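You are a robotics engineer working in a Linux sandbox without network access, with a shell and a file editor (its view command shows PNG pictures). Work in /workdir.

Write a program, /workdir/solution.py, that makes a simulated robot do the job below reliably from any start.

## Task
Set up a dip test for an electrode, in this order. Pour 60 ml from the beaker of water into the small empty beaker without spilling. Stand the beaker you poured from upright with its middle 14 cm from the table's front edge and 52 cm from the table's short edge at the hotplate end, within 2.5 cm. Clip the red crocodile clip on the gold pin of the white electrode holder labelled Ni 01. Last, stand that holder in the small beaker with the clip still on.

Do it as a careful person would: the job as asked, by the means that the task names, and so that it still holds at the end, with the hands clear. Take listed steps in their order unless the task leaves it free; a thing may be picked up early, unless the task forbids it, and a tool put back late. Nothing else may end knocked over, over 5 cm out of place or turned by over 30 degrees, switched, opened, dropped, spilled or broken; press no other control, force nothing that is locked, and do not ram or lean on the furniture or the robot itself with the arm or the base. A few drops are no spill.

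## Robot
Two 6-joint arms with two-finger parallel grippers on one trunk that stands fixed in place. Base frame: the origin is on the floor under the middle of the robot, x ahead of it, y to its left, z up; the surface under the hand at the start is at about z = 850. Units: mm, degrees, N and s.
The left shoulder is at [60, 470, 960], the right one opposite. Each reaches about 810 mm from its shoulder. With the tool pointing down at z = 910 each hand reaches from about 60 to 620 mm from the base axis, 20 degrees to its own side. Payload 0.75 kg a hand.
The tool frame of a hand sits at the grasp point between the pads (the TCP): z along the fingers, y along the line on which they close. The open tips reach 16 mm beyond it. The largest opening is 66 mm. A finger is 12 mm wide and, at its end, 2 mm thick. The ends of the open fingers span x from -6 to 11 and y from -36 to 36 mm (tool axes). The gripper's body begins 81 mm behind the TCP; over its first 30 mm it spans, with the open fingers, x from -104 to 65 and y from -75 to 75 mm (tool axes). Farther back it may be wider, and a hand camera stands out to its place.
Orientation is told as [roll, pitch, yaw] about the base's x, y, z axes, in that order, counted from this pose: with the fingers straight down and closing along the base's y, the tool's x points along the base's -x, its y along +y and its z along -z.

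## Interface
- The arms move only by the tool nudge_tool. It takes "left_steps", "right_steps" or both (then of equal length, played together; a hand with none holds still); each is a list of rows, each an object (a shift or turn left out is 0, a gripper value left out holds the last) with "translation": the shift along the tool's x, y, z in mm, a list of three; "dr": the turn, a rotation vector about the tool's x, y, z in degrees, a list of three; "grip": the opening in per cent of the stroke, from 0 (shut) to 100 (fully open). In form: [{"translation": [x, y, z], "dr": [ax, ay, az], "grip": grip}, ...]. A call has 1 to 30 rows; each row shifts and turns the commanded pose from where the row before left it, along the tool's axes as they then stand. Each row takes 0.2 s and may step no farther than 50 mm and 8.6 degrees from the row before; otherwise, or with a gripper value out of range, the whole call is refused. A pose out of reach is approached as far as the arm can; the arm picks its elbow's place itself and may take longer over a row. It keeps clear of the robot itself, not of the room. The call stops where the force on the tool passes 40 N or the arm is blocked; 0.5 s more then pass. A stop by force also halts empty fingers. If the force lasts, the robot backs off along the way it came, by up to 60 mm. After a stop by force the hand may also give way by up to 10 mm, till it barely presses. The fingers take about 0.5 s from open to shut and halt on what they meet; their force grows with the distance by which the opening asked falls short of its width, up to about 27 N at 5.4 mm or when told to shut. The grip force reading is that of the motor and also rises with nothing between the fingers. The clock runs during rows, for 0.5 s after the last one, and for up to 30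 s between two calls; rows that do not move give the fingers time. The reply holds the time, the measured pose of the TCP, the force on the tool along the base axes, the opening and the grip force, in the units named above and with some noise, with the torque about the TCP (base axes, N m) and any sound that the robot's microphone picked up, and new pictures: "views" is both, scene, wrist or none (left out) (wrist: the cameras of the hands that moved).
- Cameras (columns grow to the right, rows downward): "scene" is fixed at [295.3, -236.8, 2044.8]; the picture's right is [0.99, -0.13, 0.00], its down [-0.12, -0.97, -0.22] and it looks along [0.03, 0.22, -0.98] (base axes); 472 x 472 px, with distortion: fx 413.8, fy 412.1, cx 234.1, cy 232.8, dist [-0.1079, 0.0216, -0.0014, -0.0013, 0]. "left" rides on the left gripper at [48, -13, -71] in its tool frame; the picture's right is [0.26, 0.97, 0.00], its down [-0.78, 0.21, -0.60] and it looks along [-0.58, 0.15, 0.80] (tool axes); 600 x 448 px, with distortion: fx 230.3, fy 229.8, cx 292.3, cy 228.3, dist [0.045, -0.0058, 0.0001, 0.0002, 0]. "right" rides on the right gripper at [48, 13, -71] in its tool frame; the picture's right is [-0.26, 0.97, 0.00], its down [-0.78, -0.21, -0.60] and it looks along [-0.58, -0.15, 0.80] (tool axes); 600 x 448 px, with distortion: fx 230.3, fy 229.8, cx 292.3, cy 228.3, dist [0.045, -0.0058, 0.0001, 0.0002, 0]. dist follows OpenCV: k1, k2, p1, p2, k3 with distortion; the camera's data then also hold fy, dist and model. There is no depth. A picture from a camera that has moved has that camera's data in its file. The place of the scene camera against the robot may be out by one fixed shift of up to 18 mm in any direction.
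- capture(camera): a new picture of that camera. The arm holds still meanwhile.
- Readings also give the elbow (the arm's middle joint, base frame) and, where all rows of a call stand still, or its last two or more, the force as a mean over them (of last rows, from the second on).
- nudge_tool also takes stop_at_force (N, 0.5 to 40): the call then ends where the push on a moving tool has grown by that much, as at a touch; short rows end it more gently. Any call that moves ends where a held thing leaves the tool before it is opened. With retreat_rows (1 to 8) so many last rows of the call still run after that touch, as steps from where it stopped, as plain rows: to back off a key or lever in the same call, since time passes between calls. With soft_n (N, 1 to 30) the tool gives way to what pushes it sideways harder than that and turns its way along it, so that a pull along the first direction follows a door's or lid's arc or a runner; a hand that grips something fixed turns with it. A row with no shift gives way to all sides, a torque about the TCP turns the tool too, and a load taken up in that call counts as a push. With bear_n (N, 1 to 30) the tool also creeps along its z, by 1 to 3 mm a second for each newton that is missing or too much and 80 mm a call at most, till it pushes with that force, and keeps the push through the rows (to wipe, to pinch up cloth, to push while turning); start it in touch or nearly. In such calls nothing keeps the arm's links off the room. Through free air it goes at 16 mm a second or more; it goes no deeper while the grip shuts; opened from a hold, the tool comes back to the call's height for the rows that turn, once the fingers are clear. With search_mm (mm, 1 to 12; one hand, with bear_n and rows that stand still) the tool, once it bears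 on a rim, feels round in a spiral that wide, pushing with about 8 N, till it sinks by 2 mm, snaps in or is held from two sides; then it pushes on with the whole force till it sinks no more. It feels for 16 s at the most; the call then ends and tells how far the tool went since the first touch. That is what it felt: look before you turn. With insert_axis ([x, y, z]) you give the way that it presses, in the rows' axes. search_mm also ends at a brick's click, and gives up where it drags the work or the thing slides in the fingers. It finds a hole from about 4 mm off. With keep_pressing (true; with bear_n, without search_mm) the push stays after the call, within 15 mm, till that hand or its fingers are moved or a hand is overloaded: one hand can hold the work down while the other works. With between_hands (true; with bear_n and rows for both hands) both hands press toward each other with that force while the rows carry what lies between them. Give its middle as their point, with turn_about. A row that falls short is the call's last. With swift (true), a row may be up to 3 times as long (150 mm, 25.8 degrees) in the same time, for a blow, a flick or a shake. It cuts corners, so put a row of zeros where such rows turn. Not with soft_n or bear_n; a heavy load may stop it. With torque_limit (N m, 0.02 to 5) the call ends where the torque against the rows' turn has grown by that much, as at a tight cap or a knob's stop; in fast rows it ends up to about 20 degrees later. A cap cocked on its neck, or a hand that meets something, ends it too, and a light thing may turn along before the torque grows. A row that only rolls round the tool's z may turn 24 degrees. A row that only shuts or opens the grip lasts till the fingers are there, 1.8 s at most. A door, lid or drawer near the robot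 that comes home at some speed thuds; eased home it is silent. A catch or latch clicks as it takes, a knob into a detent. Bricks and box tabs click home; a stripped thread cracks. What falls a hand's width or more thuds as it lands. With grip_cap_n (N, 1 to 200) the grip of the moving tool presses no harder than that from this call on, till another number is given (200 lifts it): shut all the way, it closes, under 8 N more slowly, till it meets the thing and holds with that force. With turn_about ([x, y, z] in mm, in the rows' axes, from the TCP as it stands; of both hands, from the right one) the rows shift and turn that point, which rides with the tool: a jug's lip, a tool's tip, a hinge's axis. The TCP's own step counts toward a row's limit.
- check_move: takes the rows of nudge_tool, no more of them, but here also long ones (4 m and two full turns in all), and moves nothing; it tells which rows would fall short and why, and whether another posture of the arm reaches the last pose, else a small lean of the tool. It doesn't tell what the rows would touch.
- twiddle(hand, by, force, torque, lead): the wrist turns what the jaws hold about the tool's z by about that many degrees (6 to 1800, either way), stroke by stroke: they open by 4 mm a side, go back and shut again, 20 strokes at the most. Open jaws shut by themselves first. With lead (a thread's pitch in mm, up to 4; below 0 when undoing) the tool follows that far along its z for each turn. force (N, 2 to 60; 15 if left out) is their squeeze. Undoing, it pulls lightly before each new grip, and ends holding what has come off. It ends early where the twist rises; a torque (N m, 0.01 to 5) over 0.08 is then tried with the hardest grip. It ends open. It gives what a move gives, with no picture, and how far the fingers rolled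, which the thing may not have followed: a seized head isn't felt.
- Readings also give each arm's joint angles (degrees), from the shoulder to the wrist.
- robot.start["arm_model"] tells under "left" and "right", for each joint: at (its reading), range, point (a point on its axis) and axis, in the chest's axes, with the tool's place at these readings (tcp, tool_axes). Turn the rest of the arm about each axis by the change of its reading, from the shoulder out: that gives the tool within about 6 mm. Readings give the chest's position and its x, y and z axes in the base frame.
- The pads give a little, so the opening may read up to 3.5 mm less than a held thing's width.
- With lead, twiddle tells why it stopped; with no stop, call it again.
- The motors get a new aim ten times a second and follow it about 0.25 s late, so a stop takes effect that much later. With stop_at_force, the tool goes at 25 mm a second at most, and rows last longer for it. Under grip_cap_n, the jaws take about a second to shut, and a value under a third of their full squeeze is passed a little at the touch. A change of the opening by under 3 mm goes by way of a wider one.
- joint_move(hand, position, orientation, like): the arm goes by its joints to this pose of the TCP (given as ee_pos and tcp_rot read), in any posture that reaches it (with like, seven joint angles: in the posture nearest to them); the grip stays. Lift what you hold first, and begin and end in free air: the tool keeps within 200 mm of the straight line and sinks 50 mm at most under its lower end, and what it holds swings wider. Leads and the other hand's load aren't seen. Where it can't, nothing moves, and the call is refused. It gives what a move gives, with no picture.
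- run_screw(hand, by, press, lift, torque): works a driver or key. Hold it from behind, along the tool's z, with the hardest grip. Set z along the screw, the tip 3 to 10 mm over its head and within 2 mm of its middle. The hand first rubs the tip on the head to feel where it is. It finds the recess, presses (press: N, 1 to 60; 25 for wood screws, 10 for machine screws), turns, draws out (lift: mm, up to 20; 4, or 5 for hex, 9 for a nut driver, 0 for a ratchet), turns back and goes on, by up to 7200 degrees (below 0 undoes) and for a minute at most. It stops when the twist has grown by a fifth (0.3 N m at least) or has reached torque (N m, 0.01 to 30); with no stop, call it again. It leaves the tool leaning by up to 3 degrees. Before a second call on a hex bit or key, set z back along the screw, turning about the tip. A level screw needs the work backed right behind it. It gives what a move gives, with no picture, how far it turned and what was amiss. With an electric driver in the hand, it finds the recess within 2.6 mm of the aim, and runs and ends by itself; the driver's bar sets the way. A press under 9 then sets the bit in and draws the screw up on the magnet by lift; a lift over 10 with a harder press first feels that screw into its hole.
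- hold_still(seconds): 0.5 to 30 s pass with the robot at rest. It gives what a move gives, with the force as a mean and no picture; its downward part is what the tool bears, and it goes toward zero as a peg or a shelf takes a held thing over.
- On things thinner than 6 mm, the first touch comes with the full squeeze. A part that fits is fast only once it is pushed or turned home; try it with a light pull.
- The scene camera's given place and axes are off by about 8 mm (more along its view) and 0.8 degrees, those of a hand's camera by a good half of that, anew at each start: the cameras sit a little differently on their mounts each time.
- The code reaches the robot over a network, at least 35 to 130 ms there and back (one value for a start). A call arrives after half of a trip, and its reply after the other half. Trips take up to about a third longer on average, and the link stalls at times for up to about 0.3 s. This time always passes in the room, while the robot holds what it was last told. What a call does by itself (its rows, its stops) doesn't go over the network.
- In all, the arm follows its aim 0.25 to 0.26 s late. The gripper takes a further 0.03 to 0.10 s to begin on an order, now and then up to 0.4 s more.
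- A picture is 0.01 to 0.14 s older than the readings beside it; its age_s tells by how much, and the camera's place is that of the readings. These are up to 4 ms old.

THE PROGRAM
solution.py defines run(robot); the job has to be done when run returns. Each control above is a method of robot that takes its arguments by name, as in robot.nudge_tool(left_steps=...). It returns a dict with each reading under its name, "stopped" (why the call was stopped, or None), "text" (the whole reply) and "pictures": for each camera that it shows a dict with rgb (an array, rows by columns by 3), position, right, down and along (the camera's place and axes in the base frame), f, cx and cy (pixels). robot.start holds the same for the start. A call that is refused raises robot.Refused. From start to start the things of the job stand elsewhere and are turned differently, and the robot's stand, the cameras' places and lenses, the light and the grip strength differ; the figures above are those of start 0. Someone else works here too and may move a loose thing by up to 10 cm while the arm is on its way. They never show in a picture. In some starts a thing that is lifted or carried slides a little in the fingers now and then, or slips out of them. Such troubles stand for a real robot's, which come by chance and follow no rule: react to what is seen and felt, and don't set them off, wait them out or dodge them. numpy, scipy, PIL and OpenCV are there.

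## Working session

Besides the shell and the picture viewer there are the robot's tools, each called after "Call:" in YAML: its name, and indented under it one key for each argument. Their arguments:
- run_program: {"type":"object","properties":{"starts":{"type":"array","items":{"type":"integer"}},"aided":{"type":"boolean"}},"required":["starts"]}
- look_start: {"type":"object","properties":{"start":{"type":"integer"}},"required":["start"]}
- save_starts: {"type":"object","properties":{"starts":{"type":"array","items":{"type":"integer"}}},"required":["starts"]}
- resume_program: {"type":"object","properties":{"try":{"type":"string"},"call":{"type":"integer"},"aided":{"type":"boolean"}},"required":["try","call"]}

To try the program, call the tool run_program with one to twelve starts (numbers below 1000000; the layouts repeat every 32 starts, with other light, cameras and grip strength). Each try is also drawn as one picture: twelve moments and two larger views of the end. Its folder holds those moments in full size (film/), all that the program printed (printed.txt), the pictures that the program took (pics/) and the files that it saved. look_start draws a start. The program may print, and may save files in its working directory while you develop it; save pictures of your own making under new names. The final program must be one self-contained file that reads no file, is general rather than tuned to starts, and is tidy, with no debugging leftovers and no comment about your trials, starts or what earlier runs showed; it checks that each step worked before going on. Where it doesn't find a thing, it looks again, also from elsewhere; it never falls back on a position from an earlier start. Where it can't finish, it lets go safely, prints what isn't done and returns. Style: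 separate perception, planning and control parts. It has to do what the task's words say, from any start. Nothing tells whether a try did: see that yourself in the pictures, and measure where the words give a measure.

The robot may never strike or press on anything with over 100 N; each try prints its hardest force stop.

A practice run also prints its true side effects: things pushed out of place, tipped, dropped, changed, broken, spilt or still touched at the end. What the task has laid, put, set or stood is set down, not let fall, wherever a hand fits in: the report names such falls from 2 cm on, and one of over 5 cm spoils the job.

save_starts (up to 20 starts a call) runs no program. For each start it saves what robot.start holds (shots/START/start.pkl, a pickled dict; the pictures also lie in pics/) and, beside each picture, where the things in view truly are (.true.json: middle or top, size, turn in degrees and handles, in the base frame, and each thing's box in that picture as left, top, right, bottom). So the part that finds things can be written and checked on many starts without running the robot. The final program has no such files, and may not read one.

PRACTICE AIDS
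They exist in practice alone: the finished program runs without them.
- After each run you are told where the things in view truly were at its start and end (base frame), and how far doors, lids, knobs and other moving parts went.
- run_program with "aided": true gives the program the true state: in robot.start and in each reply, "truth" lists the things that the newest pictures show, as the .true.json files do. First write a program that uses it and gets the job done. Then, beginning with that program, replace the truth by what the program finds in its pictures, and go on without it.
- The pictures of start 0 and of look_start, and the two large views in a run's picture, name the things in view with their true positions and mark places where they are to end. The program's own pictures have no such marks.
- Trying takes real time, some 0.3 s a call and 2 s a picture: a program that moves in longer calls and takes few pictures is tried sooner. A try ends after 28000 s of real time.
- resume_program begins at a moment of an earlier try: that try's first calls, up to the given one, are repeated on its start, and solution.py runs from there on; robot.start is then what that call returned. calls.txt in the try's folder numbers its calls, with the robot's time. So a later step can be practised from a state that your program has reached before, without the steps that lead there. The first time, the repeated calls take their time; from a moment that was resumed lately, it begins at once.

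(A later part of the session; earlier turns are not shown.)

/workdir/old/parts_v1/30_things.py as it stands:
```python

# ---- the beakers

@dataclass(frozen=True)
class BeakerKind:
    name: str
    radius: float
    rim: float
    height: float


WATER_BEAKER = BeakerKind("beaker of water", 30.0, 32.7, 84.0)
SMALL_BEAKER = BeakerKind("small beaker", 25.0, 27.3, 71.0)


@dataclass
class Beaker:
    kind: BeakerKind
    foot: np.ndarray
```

```bash
cd /workdir && cat parts/00_head.py parts/10_geometry.py parts/20_view.py parts/25_fit.py
```

```text
"""Set up a dip test for an electrode with two arms.

The left hand pours the water and stands the beaker at its place; the right hand
watches the water level, clips the lead on the holder and stands the holder in
the small beaker. The arms' readings are only roughly true, so each hand is
calibrated against the table's hole lattice and against its own fingertips.

Lengths are in mm and angles in degrees. Places are told in the table frame: the
base frame, shifted by less than a hole pitch so that the holes lie on its lattice.
"""
import math
from contextlib import suppress
from dataclasses import dataclass, replace

import cv2
import numpy as np
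from scipy import ndimage
from scipy.optimize import least_squares
from scipy.spatial import ConvexHull, cKDTree
from scipy.spatial.transform import Rotation

TABLE_Z = 850.0
HOLE_PITCH = 25.0
BARE_DEPTH = 470.0
EQUIPMENT_HEIGHT = 200.0
STROKE = 66.0
UP = np.array([0.0, 0.0, 1.0])
TOOL_DOWN = np.diag([-1.0, 1.0, -1.0])


class Failure(Exception):
    """A step of the job could not be done."""


# ================================================================= geometry

def rotation(vector):
    """Rotation matrix of a rotation vector in degrees."""
    return cv2.Rodrigues(np.radians(np.asarray(vector, float)))[0]


def rotation_vector(matrix):
    return Rotation.from_matrix(matrix).as_rotvec(degrees=True)


def from_rpy(rpy):
    return Rotation.from_euler("xyz", rpy, degrees=True).as_matrix() @ TOOL_DOWN


def to_rpy(matrix):
    return Rotation.from_matrix(matrix @ TOOL_DOWN).as_euler("xyz", degrees=True)


def norm(vector):
    return float(np.linalg.norm(vector))


def unit(vector):
    return np.asarray(vector, float) / norm(vector)


def heading(azimuth):
    """Level unit vector at this angle from the x axis."""
    return np.array([math.cos(math.radians(azimuth)), math.sin(math.radians(azimuth)), 0.0])


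def azimuth_of(vector):
    return math.degrees(math.atan2(vector[1], vector[0]))


def wrap(angle):
    return (angle + 180.0) % 360.0 - 180.0


def at_height(point, height):
    """The point this high above the table, over the given one."""
    return np.array([point[0], point[1], TABLE_Z + height])


def tool_rotation(azimuth, lean=0.0):
    """Fingers down, then leaning this far toward the azimuth; they close across it."""
    return rotation([0, 0, azimuth]) @ rotation([0, -lean, 0]) @ TOOL_DOWN


@dataclass
class Pose:
    pos: np.ndarray
    rot: np.ndarray

    def apply(self, points):
        return np.asarray(points, float) @ self.rot.T + self.pos

    def local(self, points):
        return (np.asarray(points, float) - self.pos) @ self.rot

    def __matmul__(self, other):
        return Pose(self.apply(other.pos), self.rot @ other.rot)

    def inverse(self):
        return Pose(-self.pos @ self.rot, self.rot.T)

    def shifted(self, shift):
        return Pose(self.pos + shift, self.rot)

    def turned(self, vector, about):
        turn = rotation(vector)
        return Pose(about + turn @ (self.pos - about), turn @ self.rot)

    def toward(self, other, share):
        turn = rotation_vector(other.rot @ self.rot.T)
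        return Pose(self.pos + share * (other.pos - self.pos), rotation(share * turn) @ self.rot)

    def gap(self, other):
        """Distance and angle to another pose."""
        return norm(other.pos - self.pos), norm(rotation_vector(other.rot @ self.rot.T))


def whole_steps(shift):
    """The step of the hole lattice that is nearest to a shift."""
    return np.append(np.round(np.asarray(shift)[:2] / HOLE_PITCH) * HOLE_PITCH, 0.0)


class Chain:
    """Kinematics of one arm as its motors read it, in the base frame."""

    def __init__(self, start, side):
        model = start["arm_model"][side]
        self.used = [i for i, axis in enumerate(model["axis"]) if norm(axis) > 0.5]
        self.range = np.array(model["range"])[self.used]
        _, shoulder, elbow, _, wrist, _ = np.array(model["point"])[self.used]
        sense = round(model["axis"][0][2])
        swing, rise = np.array(model["at"])[self.used[:2]] * [sense, 1]
        self.upper = rotation([0, -rise, 0]) @ rotation([0, 0, -swing]) @ (elbow - shoulder) * [1, 0, 1]
        self.forearm, self.hand = norm(wrist - elbow), norm(model["tcp"] - wrist)
        self.shoulder = shoulder + start["chest position"]
        self.senses = np.array([sense, 1, 1, sense, 1, sense])

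    def links(self, q):
        """The tool's pose, and a point and the axis of each joint."""
        axes = np.eye(3)[[2, 1, 1, 2, 1, 2]] * self.senses[:, None]
        points = np.array([0 * UP, 0 * UP, self.upper, self.forearm * UP, 0 * UP, 0 * UP])
        rot, point = np.eye(3), self.shoulder
        for i, angle in enumerate(q):
            turn = rotation(axes[i] * angle)
            point = points[i] = point + rot @ points[i]
            axes[i], rot = rot @ axes[i], rot @ turn
        return Pose(point + self.hand * rot[:, 2], rot), points, axes

    def forward(self, q):
        return self.links(q)[0]

    def inverse(self, pose):
        """The postures, elbow up, that give this pose: one for each bend of the wrist."""
        wrist = pose.pos - self.hand * pose.rot[:, 2] - self.shoulder
        span, upper = norm(wrist), norm(self.upper)
        if not 60 < span < upper + self.forearm:
            return []
        line = math.degrees(math.acos(wrist[2] / span))
        below = math.degrees(math.acos((span ** 2 + upper ** 2 - self.forearm ** 2) / (2 * span * upper)))
        beyond = math.degrees(math.acos((span ** 2 + self.forearm ** 2 - upper ** 2) / (2 * span * self.forearm)))
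        swing, rise = azimuth_of(wrist), line - below - azimuth_of(self.upper[::-2])
        rest = rotation([0, -line - beyond, 0]) @ rotation([0, 0, -swing]) @ pose.rot
        bend = math.degrees(math.acos(np.clip(rest[2, 2], -1, 1)))
        return [self.senses * [swing, rise, line + beyond - rise, azimuth_of(way * rest[:, 2]),
                               way * bend, azimuth_of(way * rest[2] * [-1, 1, 1])] for way in (1, -1)]

    def room(self, q):
        """How far the posture stays within the joints' ranges."""
        return min((q - self.range[:, 0]).min(), (self.range[:, 1] - q).min())


def nearest(postures, q):
    return min(postures, key=lambda posture: abs(posture - q).sum(), default=None)


class Calibration:
    """How a hand truly lies for given readings: joint offsets, camera mount and table shift."""

    SPREAD = np.array([0.7, 0.5, 0.6, 2.2, 1.4, 2.6, 5, 5, 5, 0.3, 0.3, 0.3, 6, 6, 4])

    def __init__(self, chain, mount):
        self.chain, self.nominal_mount = chain, mount
        self.values, self.expected, self.spread = np.zeros(15), np.zeros(15), self.SPREAD.copy()
        self.sightings = []
        self.base_shift, self.leftover = np.zeros(3), np.zeros(6)

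    def mount(self, values=None):
        values = self.values if values is None else values
        return Pose(self.nominal_mount.pos + values[6:9], rotation(values[9:12]) @ self.nominal_mount.rot)

    def modelled(self, q, values):
        return self.chain.forward(q + values[:6]).shifted(values[12:])

    def tool(self, q):
        """The tool's true pose at these readings."""
        pose = self.modelled(q, self.values)
        return Pose(pose.pos + self.leftover[:3], rotation(self.leftover[3:]) @ pose.rot)

    def postures(self, pose):
        """The joint readings at which the tool truly has this pose."""
        plain = Pose(pose.pos - self.leftover[:3] - self.values[12:], rotation(-self.leftover[3:]) @ pose.rot)
        postures = [q - self.values[:6] for q in self.chain.inverse(plain)]
        return [q for q in postures if self.chain.room(q) > 1]

    def misfit(self, q, camera, values):
        seen, modelled = camera @ self.mount(values).inverse(), self.modelled(q, values)
        return np.concatenate([seen.pos - modelled.pos, rotation_vector(seen.rot @ modelled.rot.T)])

    def begin(self, mount_shift, sightings):
        """Fit readings to camera poses that are each known only up to whole lattice steps.

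        The TCP lies near where it is read, which settles the steps. Returns the settled poses."""
        self.values[6:9], self.spread[6:9] = mount_shift, 0.1
        offsets = np.array([self.misfit(q, camera, self.values)[:3] for q, camera in sightings])
        phase = np.angle(np.exp(2j * np.pi * offsets[:, :2] / HOLE_PITCH).sum(0))
        shift = np.append(phase * HOLE_PITCH / (2 * np.pi), 0.0)
        self.sightings = [(q, camera.shifted(whole_steps(shift - offset))) for (q, camera), offset in zip(sightings, offsets)]
        self.values[12:] = self.base_shift = shift
        self.expected = self.values.copy()
        self.refit()
        return [camera for _, camera in self.sightings]

    def add(self, q, camera, lasting=True):
        """Take in a true camera pose; with a load in the hand it only corrects the present posture."""
        if lasting:
            self.sightings = self.sightings[:8] + self.sightings[8:][-7:] + [(q, camera)]
            self.refit()
        self.leftover = self.misfit(q, camera, self.values)

    def shift_table(self, shift):
        self.values[12:] += shift
        self.expected[12:] += shift
        self.base_shift = self.base_shift + shift
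        self.sightings = [(q, camera.shifted(shift)) for q, camera in self.sightings]

    def refit(self):
        def residuals(values):
            misfits = np.array([self.misfit(q, camera, values) for q, camera in self.sightings])
            return np.concatenate([(misfits / [0.7, 0.7, 0.9, 0.15, 0.15, 0.15]).ravel(),
                                   (values - self.expected) / self.spread])

        self.values = least_squares(residuals, self.values, x_scale=self.spread, max_nfev=4).x

# =============================================================== perception

class View:
    """A picture with its lens and the camera's pose."""

    def __init__(self, picture):
        self.rgb = np.ascontiguousarray(picture["rgb"])
        axes = np.column_stack([picture["right"], picture["down"], picture["along"]])
        self.pose = Pose(np.array(picture["position"], float), Rotation.from_matrix(axes).as_matrix())
        self.focal = np.array([picture["f"], picture.get("fy", picture["f"])], float)
        self.centre = np.array([picture["cx"], picture["cy"]], float)
        self.dist = np.array(picture.get("dist", np.zeros(5)), float)
        self.grey = cv2.cvtColor(self.rgb, cv2.COLOR_RGB2GRAY).astype(np.float32)
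        self.free = np.ones(self.grey.shape, np.uint8)
        red, green, blue = np.moveaxis(self.rgb.astype(np.float32), 2, 0)
        self.channels = {"light": np.log(self.grey + 15), "red": (red - (green + blue) / 2) / (red + 40)}
        self.fields = {}
        self.holes = np.empty((0, 2))

    def pixels_of(self, local):
        """Pixels of points in the camera's own frame; far outside for those it can't see."""
        depth = np.maximum(local[..., 2], 1e-6)
        x, y = local[..., 0] / depth, local[..., 1] / depth
        unseen = x * x + y * y > 3.2
        r2 = np.minimum(x * x + y * y, 3.2)
        k1, k2, p1, p2, k3 = self.dist
        gain = 1 + r2 * (k1 + r2 * (k2 + r2 * k3))
        bent = np.stack([x * gain + 2 * p1 * x * y + p2 * (r2 + 2 * x * x),
                         y * gain + p1 * (r2 + 2 * y * y) + 2 * p2 * x * y], -1)
        return np.where(unseen[..., None], -1000.0, bent * self.focal + self.centre)

    def project(self, points):
        return self.pixels_of(self.pose.local(points))

    def local_rays(self, pixels):
        lens = np.array([[self.focal[0], 0, self.centre[0]], [0, self.focal[1], self.centre[1]], [0, 0, 1]])
        flat = cv2.undistortPointsIter(np.asarray(pixels, float).reshape(-1, 1, 2), lens, self.dist,
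                                       None, None, (cv2.TERM_CRITERIA_COUNT, 20, 0))[:, 0]
        return np.column_stack([flat, np.ones(len(flat))])

    def rays(self, pixels):
        return self.local_rays(pixels) @ self.pose.rot.T

    def on_level(self, pixels, height):
        """Where the rays through these pixels meet the level plane this high above the table."""
        rays = self.rays(pixels)
        reach = (TABLE_Z + height - self.pose.pos[2]) / np.minimum(rays[:, 2], -1e-3)
        return self.pose.pos + rays * reach[:, None]

    def sees(self, points):
        """Which points lie in the picture and clear of the camera's own fingers."""
        return pick(self.free, self.project(points), cv2.INTER_NEAREST, cv2.BORDER_CONSTANT) > 0

    def sample(self, image, points):
        return pick(image, self.project(points))

    def edges(self, channel, sigma):
        if (channel, sigma) not in self.fields:
            self.fields[channel, sigma] = edge_field(self.channels[channel], sigma)
        return self.fields[channel, sigma]


def pick(image, pixels, how=cv2.INTER_LINEAR, border=cv2.BORDER_REPLICATE):
    """Values of an image at an array of pixels of any shape."""
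    flat = pixels.reshape(-1, 2).astype(np.float32)
    padded = np.resize(flat, (math.ceil(len(flat) / 512), 512, 2))
    values = cv2.remap(image, padded, None, how, borderMode=border).reshape(-1, *image.shape[2:])
    return values[:len(flat)].reshape(pixels.shape[:-1] + image.shape[2:])


def blurred(image, sigma):
    return cv2.GaussianBlur(image, (0, 0), sigma)


def edge_field(image, sigma):
    """Products xx, xy and yy of the image's slopes, spread over about sigma pixels."""
    down, across = np.gradient(blurred(image, 0.55 + 0.25 * sigma))
    return blurred(np.dstack([across * across, across * down, down * down]), sigma)


def level_patch(centre, half, step, height):
    """Points of a level square above the table: rows along x, columns along y."""
    ticks = np.arange(-half, half + step / 2, step)
    x, y = np.meshgrid(centre[0] + ticks, centre[1] + ticks, indexing="ij")
    return np.stack([x, y, np.full_like(x, TABLE_Z + height)], -1)


# ---- the hole lattice

def find_holes(view):
    """Pixels of the dark dots that look like the table's holes, and their contrast."""
    patch = level_patch(view.pose.pos, np.clip(2.6 * (view.pose.pos[2] - TABLE_Z), 240, 380), 1.0, 0)
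    pixels = view.project(patch)
    top = pick(blurred(view.grey, 0.6), pixels)
    seen = pick(view.free, pixels, cv2.INTER_NEAREST, cv2.BORDER_CONSTANT)
    ground = cv2.medianBlur(top.astype(np.uint8), 15).astype(np.float32)
    dark = blurred(np.clip((ground - top) / (ground + 8), 0, 1), 1.5)
    peak = (dark == cv2.dilate(dark, np.ones((13, 13)))) & (dark > 0.07) & (dark > 3.2 * cv2.blur(dark, (17, 17)))
    rows, cols = np.nonzero(peak & (cv2.erode(seen, np.ones((11, 11)), borderValue=0) > 0))
    if len(rows) == 0:
        return np.empty((0, 2)), np.empty(0)
    offsets = np.arange(-4, 5)
    windows = dark[rows[:, None, None] + offsets[:, None], cols[:, None, None] + offsets]
    weights = np.maximum(windows - 0.5 * dark[rows, cols][:, None, None], 0)
    points = patch[rows, cols]
    points[:, :2] += np.column_stack([weights.sum(2) @ offsets, weights.sum(1) @ offsets]) / weights.sum((1, 2))[:, None]
    return view.project(points), dark[rows, cols]


def table_spots(rays, camera):
    world = rays @ camera.rot.T
    return camera.pos[:2] + world[:, :2] * ((TABLE_Z - camera.pos[2]) / np.minimum(world[:, 2], -1e-3))[:, None]


def improve_camera(rays, nodes, camera, prior):
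    """One step toward the camera pose that puts the rays on these points of the table."""
    spots = table_spots(rays, camera)
    arms = np.column_stack([spots, np.full(len(spots), TABLE_Z)]) - camera.pos
    slide = np.zeros((len(rays), 2, 3))
    slide[:, 0, 0] = slide[:, 1, 1] = 1
    slide[:, :, 2] = -arms[:, :2] / arms[:, 2:]
    jac = np.concatenate([slide, slide @ np.radians(np.stack([np.cross(a, arms) for a in np.eye(3)], -1))], 2)
    miss = spots - nodes
    sigma = 0.4 + (arms ** 2).sum(1) / abs(arms[:, 2]) / 600
    weight = 1 / np.sqrt(sigma ** 2 + (miss ** 2).sum(1) / 2)
    tie = np.array([0.01, 0.01, 0.1, 0.2, 0.2, 0.2])
    off = np.concatenate([camera.pos - prior.pos, rotation_vector(camera.rot @ prior.rot.T)])
    change = -np.linalg.lstsq(np.vstack([(jac * weight[:, None, None]).reshape(-1, 6), np.diag(tie)]),
                              np.concatenate([(miss * weight[:, None]).ravel(), off * tie]), rcond=None)[0]
    return Pose(camera.pos + change[:3], rotation(change[3:]) @ camera.rot)


def grow_lattice(rays, seed, camera):
    """Match the dots to the lattice outward from one of them: the camera's pose and the matched dots."""
    camera = prior = camera.shifted(-np.append(table_spots(rays, camera)[seed], 0))
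    for radius, slack in ((42, 5.5), (62, 4.5), (90, 4), (130, 3.5), (200, 3), (700, 3), (700, 2.5)):
        spots = table_spots(rays, camera)
        nodes = np.round(spots / HOLE_PITCH) * HOLE_PITCH
        good = (np.linalg.norm(spots - nodes, axis=1) < slack) & (np.linalg.norm(spots, axis=1) < radius)
        if good.sum() < 4:
            return camera, np.zeros(len(rays), bool)
        for _ in range(2):
            camera = improve_camera(rays[good], nodes[good], camera, prior)
    return camera, np.linalg.norm(table_spots(rays, camera) - nodes, axis=1) < 1.5


def pose_over_lattice(view):
    """The camera's pose that fits the holes, nearest to the view's own, and the pixels of these holes."""
    pixels, contrast = find_holes(view)
    if len(pixels) < 12:
        return None, pixels[:0]
    rays = view.local_rays(pixels)
    spots = table_spots(rays, view.pose)
    gaps = abs(spots[:, None] - spots[None])
    long, short = gaps.max(2), gaps.min(2)
    neighbours = ((abs(long - HOLE_PITCH) < 4.5) & ((short < 4.5) | (abs(short - HOLE_PITCH) < 4.5))).sum(1)
    fits = [grow_lattice(rays, seed, view.pose) for seed in np.argsort(-(neighbours + contrast))[:5]]
    camera, matched = max(fits, key=lambda fit: fit[1].sum())
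    if matched.sum() < max(14, 0.25 * len(pixels)):
        return None, pixels[:0]
    return camera.shifted(whole_steps(view.pose.pos - camera.pos)), pixels[matched]


def table_edge(views, outward):
    """How far along a level direction the table ends: at the first clear line beyond its last holes."""
    holes = [view.on_level(view.holes, 0) for view in views if len(view.holes)]
    holes = np.vstack([spots[cKDTree(spots).query(spots, k=3)[0][:, 2] < 1.15 * HOLE_PITCH] for spots in holes])
    rows, counts = np.unique(np.round(holes @ outward / HOLE_PITCH), return_counts=True)
    last = rows[counts >= 3].max() * HOLE_PITCH
    along = np.cross(UP, outward)
    span = holes[holes @ outward > last - 2.5 * HOLE_PITCH] @ along
    offsets = last + np.arange(10.0, 80.0)
    strip = offsets[:, None, None] * outward + np.arange(span.min(), span.max(), 3.0)[:, None] * along + TABLE_Z * UP
    steps = seen = 0
    for view in views:
        light = blurred(view.channels["light"], 0.7)
        step = abs(view.sample(light, strip + 1.5 * outward) - view.sample(light, strip - 1.5 * outward))
        near = np.linalg.norm(strip - view.pose.pos, axis=-1) < 2 * (view.pose.pos[2] - TABLE_Z)
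        clear = near & view.sees(strip + 3 * outward) & view.sees(strip - 3 * outward)
        steps, seen = steps + (clear * step / (step + 0.1)).sum(1), seen + clear.sum(1)
    clearness = steps / (seen + 5)
    lines = (clearness == ndimage.maximum_filter1d(clearness, 7)) & (clearness > max(0.25, 0.6 * clearness.max()))
    return float(offsets[lines][0]) if lines.any() else None


# ---- the hand's own fingers

def finger_edges(opening):
    """The straight edges that outline each finger's end from its camera, in the tool frame."""
    near, far = np.array([8.7, opening / 2 + 1.7, 16.0]), np.array([-0.9, opening / 2 - 0.15, 16.0])
    edges = np.array([[near, near + [4.9, 10.5, -24.0]],
                      [far, far + [-12.3, 3.4, -35.0]],
                      [near - [0, 1.7, 0], far]])
    return np.concatenate([edges, edges * [1, -1, 1]])


def camera_shift_on_mount(views, mount):
    """How far the camera sits off its mount pose, from pictures that show the open fingers."""
    edges = finger_edges(STROKE)
    shares = [np.linspace(0.15, 0.9, count) for count in (12, 12, 4) * 2]
    points = np.vstack([a + share[:, None] * (b - a) for (a, b), share in zip(edges, shares)])
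    along = np.vstack([np.tile(unit(b - a), (len(share), 1)) for (a, b), share in zip(edges, shares)])
    soft = {sigma: [blurred(view.channels["light"], sigma) for view in views] for sigma in (2.5, 1.3, 0.9)}

    def search(centre, step, count, sigma):
        ticks = step * np.arange(-count, count + 1)
        shifts = centre + np.stack(np.meshgrid(ticks, ticks, ticks), -1).reshape(-1, 3)
        local = mount.local(points - shifts[:, None])
        pixels = views[0].pixels_of(local)
        tangent = views[0].pixels_of(local + along @ mount.rot) - pixels
        normal = sigma * tangent[..., ::-1] * [1, -1] / (np.linalg.norm(tangent, axis=-1, keepdims=True) + 1e-9)
        steps = [abs(pick(image, pixels + normal) - pick(image, pixels - normal)) for image in soft[sigma]]
        score = np.mean([np.sqrt(step / (step + 0.4)).mean(1) for step in steps], 0)
        order = np.argsort(-score)
        return shifts[order], score[order]

    starts = []
    for shift in search(np.zeros(3), 1.4, 11, 2.5)[0][:300]:
        if len(starts) < 8 and all(norm(shift - other) > 3 for other in starts):
            starts.append(shift)
    fits = [search(search(start, 0.5, 4, 1.3)[0][0], 0.15, 4, 0.9) for start in starts]
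    return max(fits, key=lambda fit: fit[1][0])[0][0]


def clear_of_fingers(view, mount, opening):
    """Mask of the picture's part that the hand's own fingers leave free."""
    free = np.ones(view.grey.shape, np.uint8)
    edges = finger_edges(opening)
    for near, far in (edges[:2], edges[3:5]):
        tips = view.pixels_of(mount.local([near[0], far[0]]))
        backs = view.pixels_of(mount.local([near[1], far[1]]))
        ends = [tip + 900 * unit(back - tip) for tip, back in zip(tips, backs)]
        corner = ends[0] + ends[1] - tips[0]
        cv2.fillPoly(free, [np.round([tips[0], ends[0], corner, ends[1], tips[1]]).astype(np.int32)], 0)
    return cv2.erode(free, np.ones((7, 7)), borderValue=0)


# ---- fitting outlines

@dataclass
class Line:
    """Points along a thing's edge, the way it runs there, and how it shows in a picture."""

    points: np.ndarray
    along: np.ndarray
    channel: str
    contrast: float


def closed_line(points, channel, contrast):
    along = np.roll(points, -1, 0) - np.roll(points, 1, 0)
    return Line(points, along / np.linalg.norm(along, axis=1, keepdims=True), channel, contrast)


def straight_line(start, end, count, channel, contrast):
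    shares = (np.arange(count)[:, None] + 0.5) / count
    return Line(start + shares * (end - start), np.tile(unit(end - start), (count, 1)), channel, contrast)


def line_match(view, line, places, turns, sigma):
    """For each pose and each point of the line, how clearly the picture has an edge along it, and if it is seen."""
    turns = view.pose.rot.T @ turns
    local = line.points @ turns.transpose(0, 2, 1) + view.pose.local(places)[:, None]
    along = line.along @ turns.transpose(0, 2, 1)
    x, y = np.moveaxis(along[..., :2] * local[..., 2:] - local[..., :2] * along[..., 2:], -1, 0)
    pixels = view.pixels_of(local)
    xx, xy, yy = np.moveaxis(pick(view.edges(line.channel, sigma), pixels), -1, 0)
    lengthwise = np.maximum(xx * x * x + 2 * xy * x * y + yy * y * y, 0) / (x * x + y * y + 1e-9)
    lengthwise, crosswise = np.sqrt(lengthwise), np.sqrt(np.maximum(xx + yy - lengthwise, 0))
    seen = pick(view.free, pixels, cv2.INTER_NEAREST, cv2.BORDER_CONSTANT)
    return seen * (crosswise - lengthwise) / (crosswise + lengthwise + line.contrast), seen


def outline_scores(views, shape, pose, places, turns, blur=0.0):
    """How well a shape fits the pictures at each of some poses near the given one, and how much of it is seen."""
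    matches, seen = [], []
    for view in views:
        pixels_per_mm = view.focal[0] / norm(view.pose.pos - pose.pos)
        sigma = max(0.5, 2.0 ** round(math.log2(0.6 * blur * pixels_per_mm + 0.01)))
        for line in shape.lines(pose.local(view.pose.pos)):
            match, visible = line_match(view, line, places, turns, sigma)
            matches.append(match)
            seen.append(visible)
    return np.hstack(matches).mean(1), np.hstack(seen).mean(1)


def fit_outline(views, shape, pose, freedoms, reach, frame=None):
    """The pose near the given one at which a shape fits the pictures best, and how well its seen part does.

    Each freedom is a shift and a turn in the frame, of about 1 mm at the outline; reach is how many are tried."""
    count = {1: 12, 2: 8, 3: 5, 4: 3}[len(freedoms)]
    step = reach / count
    while True:
        about = frame or pose
        motions = step * (np.indices([2 * count + 1] * len(freedoms)).reshape(len(freedoms), -1).T - count) @ freedoms
        turns = Rotation.from_rotvec(motions[:, 3:] @ about.rot.T, degrees=True).as_matrix()
        places = about.apply(motions[:, :3]) + turns @ (pose.pos - about.pos)
        scores, seen = outline_scores(views, shape, pose, places, turns @ pose.rot, step)
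        best = np.argmax(scores)
        pose = Pose(places[best], turns[best] @ pose.rot)
        if step < 0.15:
            return pose, float(scores[best] / max(seen[best], 0.4))
        count = min(count, 3)
        step /= 2


SLIDING = np.eye(6)[:2]
PINCHED = np.array([[1, 0, 0, 0, 0, 0], [0, 0, 1, 0, 0, 0], [0, 0, 0, 0, 1.5, 0]])


def score_at(views, shape, pose):
    """How well the seen part of a shape fits the pictures at just this pose."""
    scores, seen = outline_scores(views, shape, pose, pose.pos[None], pose.rot[None])
    return float(scores[0] / max(seen[0], 0.4))


def fit_held(views, shape, tool, held, freedoms, reach):
    """The pose in the hand, near the given one, at which a thing fits the pictures best, and how well it does."""
    pose, score = fit_outline(views, shape, tool @ held, freedoms, reach, tool)
    return tool.inverse() @ pose, score
```

```bash
cd /workdir && cat parts/30_things.py parts/35_small.py parts/50_plan.py
```

```text
# ---- the beakers

def spout_share(angles):
    """How much of the spout's length stands out from the rim at these angles from it."""
    return np.exp(-(abs(wrap(angles)) / 16) ** 1.7)


@dataclass(frozen=True)
class BeakerKind:
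    """A beaker's shape in its own frame: z up from the middle of its foot, x toward its spout."""

    name: str
    radius: float
    rim: float
    height: float

    GLASS = 1.0
    FLOOR = 4.7
    SPOUT = 6.4
    FAINT = 0.05
    CLEAR_FIT = 0.21

    @property
    def bore(self):
        return self.radius - self.GLASS

    @property
    def ml_per_mm(self):
        return math.pi * self.bore ** 2 / 1000

    @property
    def lip(self):
        return np.array([self.rim + self.SPOUT - 1.5, 0.0, self.height - 1])

    def ring(self, radius, height, count=36, spout=0.0):
        angles = np.linspace(-180, 180, count, endpoint=False)
        radii = radius + spout * spout_share(angles)
        return np.column_stack([radii * np.cos(np.radians(angles)), radii * np.sin(np.radians(angles)), np.full(count, height)])

    def lines(self, eye):
        rim = closed_line(self.ring(self.rim, self.height - 1, 90, self.SPOUT), "light", self.FAINT)
        foot = closed_line(self.ring(self.radius - 0.6, 2.0, 48), "light", self.FAINT)
        if norm(eye[:2]) < 2 * self.radius:
            return [rim, foot]
        near = foot.points[:, :2] @ eye[:2] > 0
        aside = math.degrees(math.acos(self.radius / norm(eye[:2])))
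        sides = [self.radius * heading(azimuth_of(eye) + angle) for angle in (aside, -aside)]
        return [rim, replace(foot, points=foot.points[near], along=foot.along[near]),
                *[straight_line(side + 5 * UP, side + (self.height - 10) * UP, 16, "light", self.FAINT) for side in sides]]

    def surface(self):
        walls = [self.ring(self.radius + 0.5, height) for height in np.linspace(0, self.height - 8, 12)]
        return np.vstack([*walls, self.ring(self.rim, self.height, 72, self.SPOUT)])

    def candidates(self, views, centre, half, step=1.5):
        """Beakers of this kind that the pictures may show in a square of the table."""
        feet = level_patch(centre, half, step, 0)
        votes = sum(ring_votes(view, feet + height * UP, radius, step) * weight for view in views
                    for radius, height, weight in ((self.rim - 1, self.height - 1, 1.0), (self.radius - 1, 1.0, 0.6)))
        return [Beaker(self, foot).refitted(views, 3.0) for foot in feet[peaks(votes, 5, 15)]]


WATER_BEAKER = BeakerKind("beaker of water", 30.0, 33.5, 84.0)
SMALL_BEAKER = BeakerKind("small beaker", 25.0, 28.0, 71.0)


@dataclass
class Beaker:
    kind: BeakerKind
    foot: np.ndarray
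    spout: float = 0.0
    score: float = 0.0
    ml: float = 0.0

    @property
    def pose(self):
        return Pose(self.foot, rotation(self.spout * UP))

    @property
    def top(self):
        return self.foot + self.kind.height * UP

    def refitted(self, views, reach):
        pose, score = fit_outline(views, self.kind, self.pose, SLIDING, reach)
        return replace(self, foot=pose.pos, score=score)

    def out_and_over(self, points):
        """How far the points lie outside the rim, and above it."""
        x, y, z = (points - self.foot).T
        rim = self.kind.rim + self.kind.SPOUT * spout_share(np.degrees(np.arctan2(y, x)) - self.spout)
        return np.hypot(x, y) - rim, z - self.kind.height

    def distance(self, points):
        out, over = self.out_and_over(points)
        return float(np.where((out > 0) & (over > 0), np.hypot(out, over), np.maximum(out, over)).min())


def ring_votes(view, patch, radius, step):
    """How much the picture, laid on a level patch, shows a ring of this radius around each of its points."""
    pixels = view.project(patch)
    xx, xy, yy = np.moveaxis(edge_field(pick(view.channels["light"], pixels), 0.8), -1, 0)
    weight = pick(view.free, pixels, cv2.INTER_NEAREST, cv2.BORDER_CONSTANT) / (xx + yy + 0.02 ** 2)
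    y, x = step * (np.indices([2 * round(radius / step) + 7] * 2) - round(radius / step) - 3)
    ring = np.exp(-0.5 * ((np.hypot(x, y) - radius) / (0.7 * step)) ** 2)
    ring /= ring.sum() * (x * x + y * y + 1e-6)
    return (cv2.filter2D((xx - yy) * weight, -1, ring * (x * x - y * y), borderType=cv2.BORDER_CONSTANT)
            + cv2.filter2D(2 * xy * weight, -1, ring * 2 * x * y, borderType=cv2.BORDER_CONSTANT))


def peaks(votes, count, apart):
    """Indices of the highest local maxima."""
    rows, cols = np.nonzero(votes == cv2.dilate(votes, np.ones((apart, apart))))
    order = np.argsort(-votes[rows, cols])[:count]
    return rows[order], cols[order]


def rim_scores(view, kind, places, spouts):
    """How clearly the rim shows as a bright line, for beakers at these places with these spouts."""
    rings = [kind.ring(kind.rim - 1.2 + out, kind.height - 1, 120, kind.SPOUT) for out in (0, -2.2, 2.2)]
    turns = Rotation.from_euler("z", np.reshape(spouts, (-1, 1)), degrees=True).as_matrix()
    rim, inner, outer = [ring @ turns.transpose(0, 2, 1) + np.reshape(places, (-1, 1, 3)) for ring in rings]
    light = blurred(view.channels["light"], 0.7)
    ridge = view.sample(light, rim) - 0.35 * view.sample(light, inner) - 0.65 * view.sample(light, outer)
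    return (view.sees(rim) * ridge / (abs(ridge) + 0.08)).mean(1)


def with_spout(views, beaker):
    """The beaker with its place and spout fitted to its rim, from pictures taken above it."""
    def best(feet, spouts):
        places, angles = np.repeat(feet, len(spouts), 0), np.tile(spouts, len(feet))
        scores = sum(rim_scores(view, beaker.kind, places, angles) for view in views)
        return places[np.argmax(scores)], angles[np.argmax(scores)], scores.reshape(len(feet), -1)

    foot, _, _ = best(level_patch(beaker.foot, 2.4, 0.4, 0).reshape(-1, 3), np.arange(0, 360, 45))
    foot, spout, scores = best(level_patch(foot, 0.4, 0.4, 0).reshape(-1, 3), np.arange(0, 360, 2))
    scores = scores.max(0)
    lead = (scores.max() - scores[abs(wrap(np.arange(0, 360, 2) - spout)) > 20].max()) / len(views)
    return replace(beaker, foot=foot, spout=float(wrap(spout))), lead


def beaker_in_hand(view, tool, held):
    """The big beaker's pose in the hand: the known one, unless the picture clearly shows that it has slid."""
    along_axis = np.array([[0, 0, 1, 0, 0, 0]])
    slid = tool.inverse() @ fit_outline([view], WATER_BEAKER, tool @ held, along_axis, 48.0)[0]
    fitted, score = max((fit_held([view], WATER_BEAKER, tool, start, PINCHED, 6.0) for start in (held, slid)), key=lambda fit: fit[1])
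    ends = np.array([0 * UP, WATER_BEAKER.lip])
    clear = score > max(0.18, score_at([view], WATER_BEAKER, tool @ held) + 0.06)
    return fitted if clear and np.linalg.norm(fitted.apply(ends) - held.apply(ends), axis=1).mean() > 3.5 else held


def water_in(views, beaker):
    """Millilitres in a standing beaker, read from where the bluish water ends on its far wall."""
    kind, heights = beaker.kind, np.arange(7.0, beaker.kind.height - 6, 0.25)
    ring = kind.ring(kind.bore - 0.6, 0.0, 72)
    slopes = []
    for view in views:
        far_side = ring[ring[:, 0] < -4] @ rotation(azimuth_of(view.pose.pos - beaker.foot) * UP).T
        wall = beaker.foot + far_side + heights[:, None, None] * UP
        slope = 4 * ndimage.gaussian_filter1d(view.sample(blurred(view.channels["red"], 0.7), wall), 3, axis=0, order=1)
        slopes.append((np.clip(slope, -0.05, 0.05) * view.sees(wall)).mean(1))
    slope = np.sum(slopes, 0)
    if slope.max() < 0.005:
        return 0.0
    top = np.maximum(slope - 0.7 * slope.max(), 0) * (abs(heights - heights[np.argmax(slope)]) < 4)
    return float(top @ heights / top.sum() - kind.FLOOR) * kind.ml_per_mm


# ---- the electrode holder and the clip

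def rod(start, end, radius, end_radius=None):
    """Points on the two ends of a round rod."""
    start, end = [np.array(point if np.ndim(point) else [point, 0, 0], float) for point in (start, end)]
    across = np.array([np.cross(UP, unit(end - start)), UP])
    ring = np.array([heading(angle)[:2] for angle in range(0, 360, 15)]) @ across
    return np.vstack([start + radius * ring, end + (end_radius or radius) * ring])


def block(xs, ys, zs):
    return np.array([[x, y, z] for x in xs for y in ys for z in zs], float)


@dataclass(eq=False)
class Solid:
    """An opaque thing's convex parts, each with the channel and contrast of its outline. x runs along it."""

    name: str
    parts: list
    red_spot: float
    height: float
    dip: float
    rolls: tuple

    CLEAR_FIT = 0.26

    def lying(self, spot, azimuth, roll=0.0):
        """Its pose as it lies on the table with its red part over the spot."""
        rot = rotation(azimuth * UP) @ rotation([0, self.dip, 0]) @ rotation([roll, 0, 0])
        return Pose(at_height(spot, self.height) - self.red_spot * rot[:, 0], rot)

    def laid(self, pose):
        """The lying pose that is nearest to any pose."""
        spot, azimuth = pose.apply([self.red_spot, 0, 0]), azimuth_of(pose.rot[:, 0])
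        return min((self.lying(spot, azimuth, roll) for roll in self.rolls), key=lambda lying: lying.gap(pose)[1])

    def surface(self):
        return np.vstack([np.linspace(*np.split(points, 2), 7).reshape(-1, 3)[::2] for points, _, _ in self.parts])

    def lines(self, eye):
        ahead = unit(-eye)
        aside = unit(np.cross(ahead, [0.6, 0.8, 0.01]))
        axes = np.array([aside, np.cross(ahead, aside)])

        def flat(points):
            return (points - eye) @ axes.T / ((points - eye) @ ahead)[:, None]

        hulls = [ConvexHull(flat(points)) for points, _, _ in self.parts]
        lines = []
        for (points, channel, contrast), hull in zip(self.parts, hulls):
            corners = points[np.append(hull.vertices, hull.vertices[0])]
            sides = np.diff(corners, axis=0)
            lengths = np.linalg.norm(sides, axis=1)
            places = np.interp(np.arange(0.7, lengths.sum(), 1.5), np.cumsum([0, *lengths]), np.arange(len(corners)))
            side = places.astype(int)
            samples = corners[side] + (places - side)[:, None] * sides[side]
            free = np.ones(len(samples), bool)
            for (_, other_channel, _), other in zip(self.parts, hulls):
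                if other is not hull and (channel != "red" or other_channel == "red"):
                    free &= (flat(samples) @ other.equations[:, :2].T + other.equations[:, 2]).max(1) > 0.4 / norm(eye)
            if free.any():
                lines.append(Line(samples[free], (sides / lengths[:, None])[side[free]], channel, contrast))
        return lines

    def candidates(self, views, centre, half):
        """The ways in which the pictures may show this thing lying in a square of the table."""
        patch = level_patch(centre, half, 1.0, self.height)
        seen = [view.sees(patch) / ((patch - view.pose.pos) ** 2).sum(-1) for view in views]
        red = sum(weight * np.clip(view.sample(view.channels["red"], patch), 0, 0.5) for view, weight in zip(views, seen))
        found = []
        for spot in patch[peaks(blurred(red / (sum(seen) + 1e-7), 4.0), 4, 15)]:
            poses = [self.lying(spot, azimuth, roll) for roll in self.rolls for azimuth in range(0, 360, 10)]
            scores = [outline_scores(views, self, pose, pose.pos[None], pose.rot[None], 2.0)[0][0] for pose in poses]
            found += [Lying(self, poses[index]).refitted(views, 5.0) for index in np.argsort(scores)[-2:]]
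        return found


PIN_TIP, PLATE_TIP, CLIPPED = -26.5, 91.5, -14.5
HOLDER = Solid("electrode holder", [(rod(-6.5, 6.5, 7.5), "red", 0.08),
                                    (rod(6.5, 78.5, 5.0), "light", 0.25),
                                    (rod(PIN_TIP, -6.5, 1.0), "light", 0.15),
                                    (block((78.5, PLATE_TIP), (-0.3, 0.3), (-4, 4)), "light", 0.5)], 0.0, 7.5, 2.0, (0,))
CLIP = Solid("red clip", [(rod(-39, -16, 5.5), "red", 0.08),
                          (rod(-52, -39, 3.6), "red", 0.08),
                          (rod([-18, -4, 0], [-37, -16, 0], 2.0), "red", 0.08),
                          (block((-16, 0), (-3.25, 3.25), (-2.5, 2.5)), "light", 0.2)], -27.0, 5.5, 0.0, (0, -90, 180))
LYING = np.array([[1, 0, 0, 0, 0, 0], [0, 1, 0, 0, 0, 0], [0, 0, 0, 0, 0, 1.5]])
HELD_BY_CAP = np.array([[1, 0, 0, 0, 0, 0], [0, 0, 1, 0, 0, 0], [0, 0, 0, 0, 1.0, 0]])
LEANING = np.array([[1, 0, 0, 0, 0, 0], [0, 1, 0, 0, 0, 0], [0, 0, 0, 0.7, 0, 0], [0, 0, 0, 0, 0.7, 0]])


@dataclass
class Lying:
    """A solid that lies on the table."""

    kind: Solid
    pose: Pose
    score: float = 0.0

    @property
    def top(self):
        return self.pose.apply([self.kind.red_spot, 0, 0])

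    def refitted(self, views, reach):
        return Lying(self.kind, *fit_outline(views, self.kind, self.pose, LYING, reach, Pose(self.top, np.eye(3))))


def clip_on_pin(views, holder):
    """The clip's pose in the holder's frame that fits the pictures best around the pin, and how well it does."""
    fits = [fit_outline(views, CLIP, holder @ Pose(np.array([CLIPPED, 0, 0]), rotation([roll, 0, 0])), np.eye(6)[:3], 2.5)
            for roll in range(0, 360, 30)]
    pose, score = max(fits, key=lambda fit: fit[1])
    return holder.inverse() @ pose, score


def is_clipped(views, holder):
    return clip_on_pin(views, holder)[1] > 0.2


def holder_in_beaker(views, small):
    """The pose of a holder that leans in the small beaker that fits the pictures best, and how well it does."""
    poses = []
    for azimuth in range(0, 360, 8):
        for lean in (20, 25, 30):
            rot = rotation(azimuth * UP) @ rotation([0, 90 - lean, 0])
            tip = small.foot + (small.kind.height * math.tan(math.radians(lean)) - 20) * heading(azimuth) + small.kind.FLOOR * UP
            poses.append(Pose(tip - PLATE_TIP * rot[:, 0], rot))
    scores = [outline_scores(views, HOLDER, pose, pose.pos[None], pose.rot[None], 3.0)[0][0] for pose in poses]
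    fits = [fit_outline(views, HOLDER, poses[index], LEANING, 4.0, Pose(poses[index].apply([45, 0, 0]), np.eye(3)))
            for index in np.argsort(scores)[-3:]]
    return max(fits, key=lambda fit: fit[1])


# ================================================================= planning

def hand_points(opening):
    """Points on the outside of the gripper, in the tool frame."""
    points = []
    for back in np.linspace(0, 97, 17):
        xs = np.linspace(-1.5 - 0.36 * back, 9.5 + 0.22 * back + 0.15 * max(back - 35, 0), 6)
        for y in (opening / 2 + 0.09 * back, opening / 2 + 2 + 0.46 * back):
            points += [[x, side * y, 16 - back] for x in xs for side in (1, -1)]
    for z in (-81, -111):
        points += [[x, y, z] for x in np.linspace(-104, 65, 9) for y in np.linspace(-75, 75, 9)]
    points += [[x, y, -66] for x in (38, 60) for y in (-25, 0, 25)]
    points += [[*(50 * heading(angle))[:2], z] for angle in range(0, 360, 45) for z in (-140, -175, -210)]
    return np.array(points, float)


def arm_points(calibration, q, hand):
    """Points on the outside of a forearm and of its hand at these joint readings."""
    _, joints, axes = calibration.chain.links(q)
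    across = np.array([axes[2], np.cross(axes[2], axes[3])])
    girth = 48 * np.array([heading(angle)[:2] for angle in range(0, 360, 60)]) @ across
    forearm = np.linspace(joints[2], joints[3], 9)[:, None] + girth + calibration.values[12:]
    return np.vstack([calibration.tool(q).apply(hand), forearm.reshape(-1, 3)])


def sampled(poses, step=12.0, angle=4.0):
    """Poses at short intervals along the straight lines through the given ones."""
    samples = [poses[0]]
    for start, end in zip(poses, poses[1:]):
        distance, turn = start.gap(end)
        count = max(1, math.ceil(distance / step), math.ceil(turn / angle))
        samples += [start.toward(end, (index + 1) / count) for index in range(count)]
    return samples


def strain(chain, q):
    """Grows where the wrist or the elbow is nearly straight, or a joint is near its end."""
    return max(0.0, 20 - abs(q[4])) / 10 + max(0.0, 45 - q[2]) / 8 + max(0.0, 10 - chain.room(q)) / 5


@dataclass
class Space:
    """The room in which one arm may move, with what it has to keep clear of."""

    calibration: Calibration
    hand: np.ndarray
    other_arm: cKDTree
    beakers: list
    back: float
    floor: float = 25.0
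    gap: float = 20.0

    def margin(self, q):
        """By how much the arm keeps its distances at these joint readings."""
        points = arm_points(self.calibration, q, self.hand)
        height = points[:, 2] - TABLE_Z
        return min(height.min() - self.floor,
                   np.maximum(self.back - points[:, 0], height - EQUIPMENT_HEIGHT).min(),
                   self.other_arm.query(points, distance_upper_bound=80)[0].min() - 30,
                   *[beaker.distance(points) - self.gap for beaker in self.beakers])

    def line(self, poses, q):
        """Postures that take the tool smoothly and freely through the poses from near q, or None."""
        postures = []
        for pose in sampled(poses):
            q = nearest(self.calibration.postures(pose), q)
            if q is None or (postures and abs(q - postures[-1]).max() > 20):
                return None
            postures.append(q)
        return postures if all(self.margin(q) >= 0 for q in postures[::-1]) else None

    def strain(self, *poses):
        """The strain of the easiest postures for these poses, added up; infinite out of reach."""
        return sum(min((strain(self.calibration.chain, q) for q in self.calibration.postures(pose)), default=math.inf)
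                   for pose in poses)

    def ways_to(self, start, pose):
        """The free routes to each posture for a pose."""
        goals = sorted(self.calibration.postures(pose), key=lambda q: strain(self.calibration.chain, q) + abs(q - start).max() / 200)
        return filter(None, (self.route(start, q) for q in goals if self.margin(q) >= 0))

    def route(self, start, goal):
        """Postures to swing through on a free way from start to goal, or None."""
        least = min(0.0, self.margin(start) - 1)

        def free(a, b):
            return all(self.margin(q) >= least for q in np.linspace(a, b, 2 + int(abs((b - a) * [2, 2, 2, 1, 1, 1]).max() / 4)))

        for lift, fold in ((0, 0), (7, 0), (15, 0), (25, 0), (25, 25), (45, 35)):
            way = [start, *[q + [0, -lift, fold, 0, 0, 0] for q in (start, goal) if lift], goal]
            if all(self.calibration.chain.room(q) > 0 for q in way[1:]) and all(map(free, way, way[1:])):
                return way[1:]
        return None

    def hides(self, camera, target, radius):
        """Whether the other arm stands in the cone from the camera to a ball around the target."""
        shares = np.linspace(0.1, 0.95, 12)
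        return bool((self.other_arm.query(camera + shares[:, None] * (target - camera))[0] < 10 + shares * radius).any())

    def viewpoint(self, start, target, distances, cost, radius=30.0):
        """A route to a posture whose camera sees the target; cost rates the line of sight."""
        mount = self.calibration.mount()
        sight = rotation([0, -17, 0]) @ UP
        options = []
        for azimuth in range(-180, 180, 15):
            for lean in range(-80, 61, 10):
                rot = tool_rotation(azimuth, lean)
                for rank, distance in enumerate(distances):
                    camera = target - distance * rot @ sight
                    for q in self.calibration.postures(Pose(camera - rot @ (mount.pos * [1, 0, 1]), rot)):
                        effort = abs(q - start).max() / 120 + strain(self.calibration.chain, q)
                        options.append((cost(rot @ sight) + 0.7 * rank + effort, camera, q))
        for _, camera, q in sorted(options, key=lambda option: option[0]):
            if self.margin(q) >= 0 and not self.hides(camera, target, radius):
                way = self.route(start, q)
                if way:
                    return way
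        return None
```

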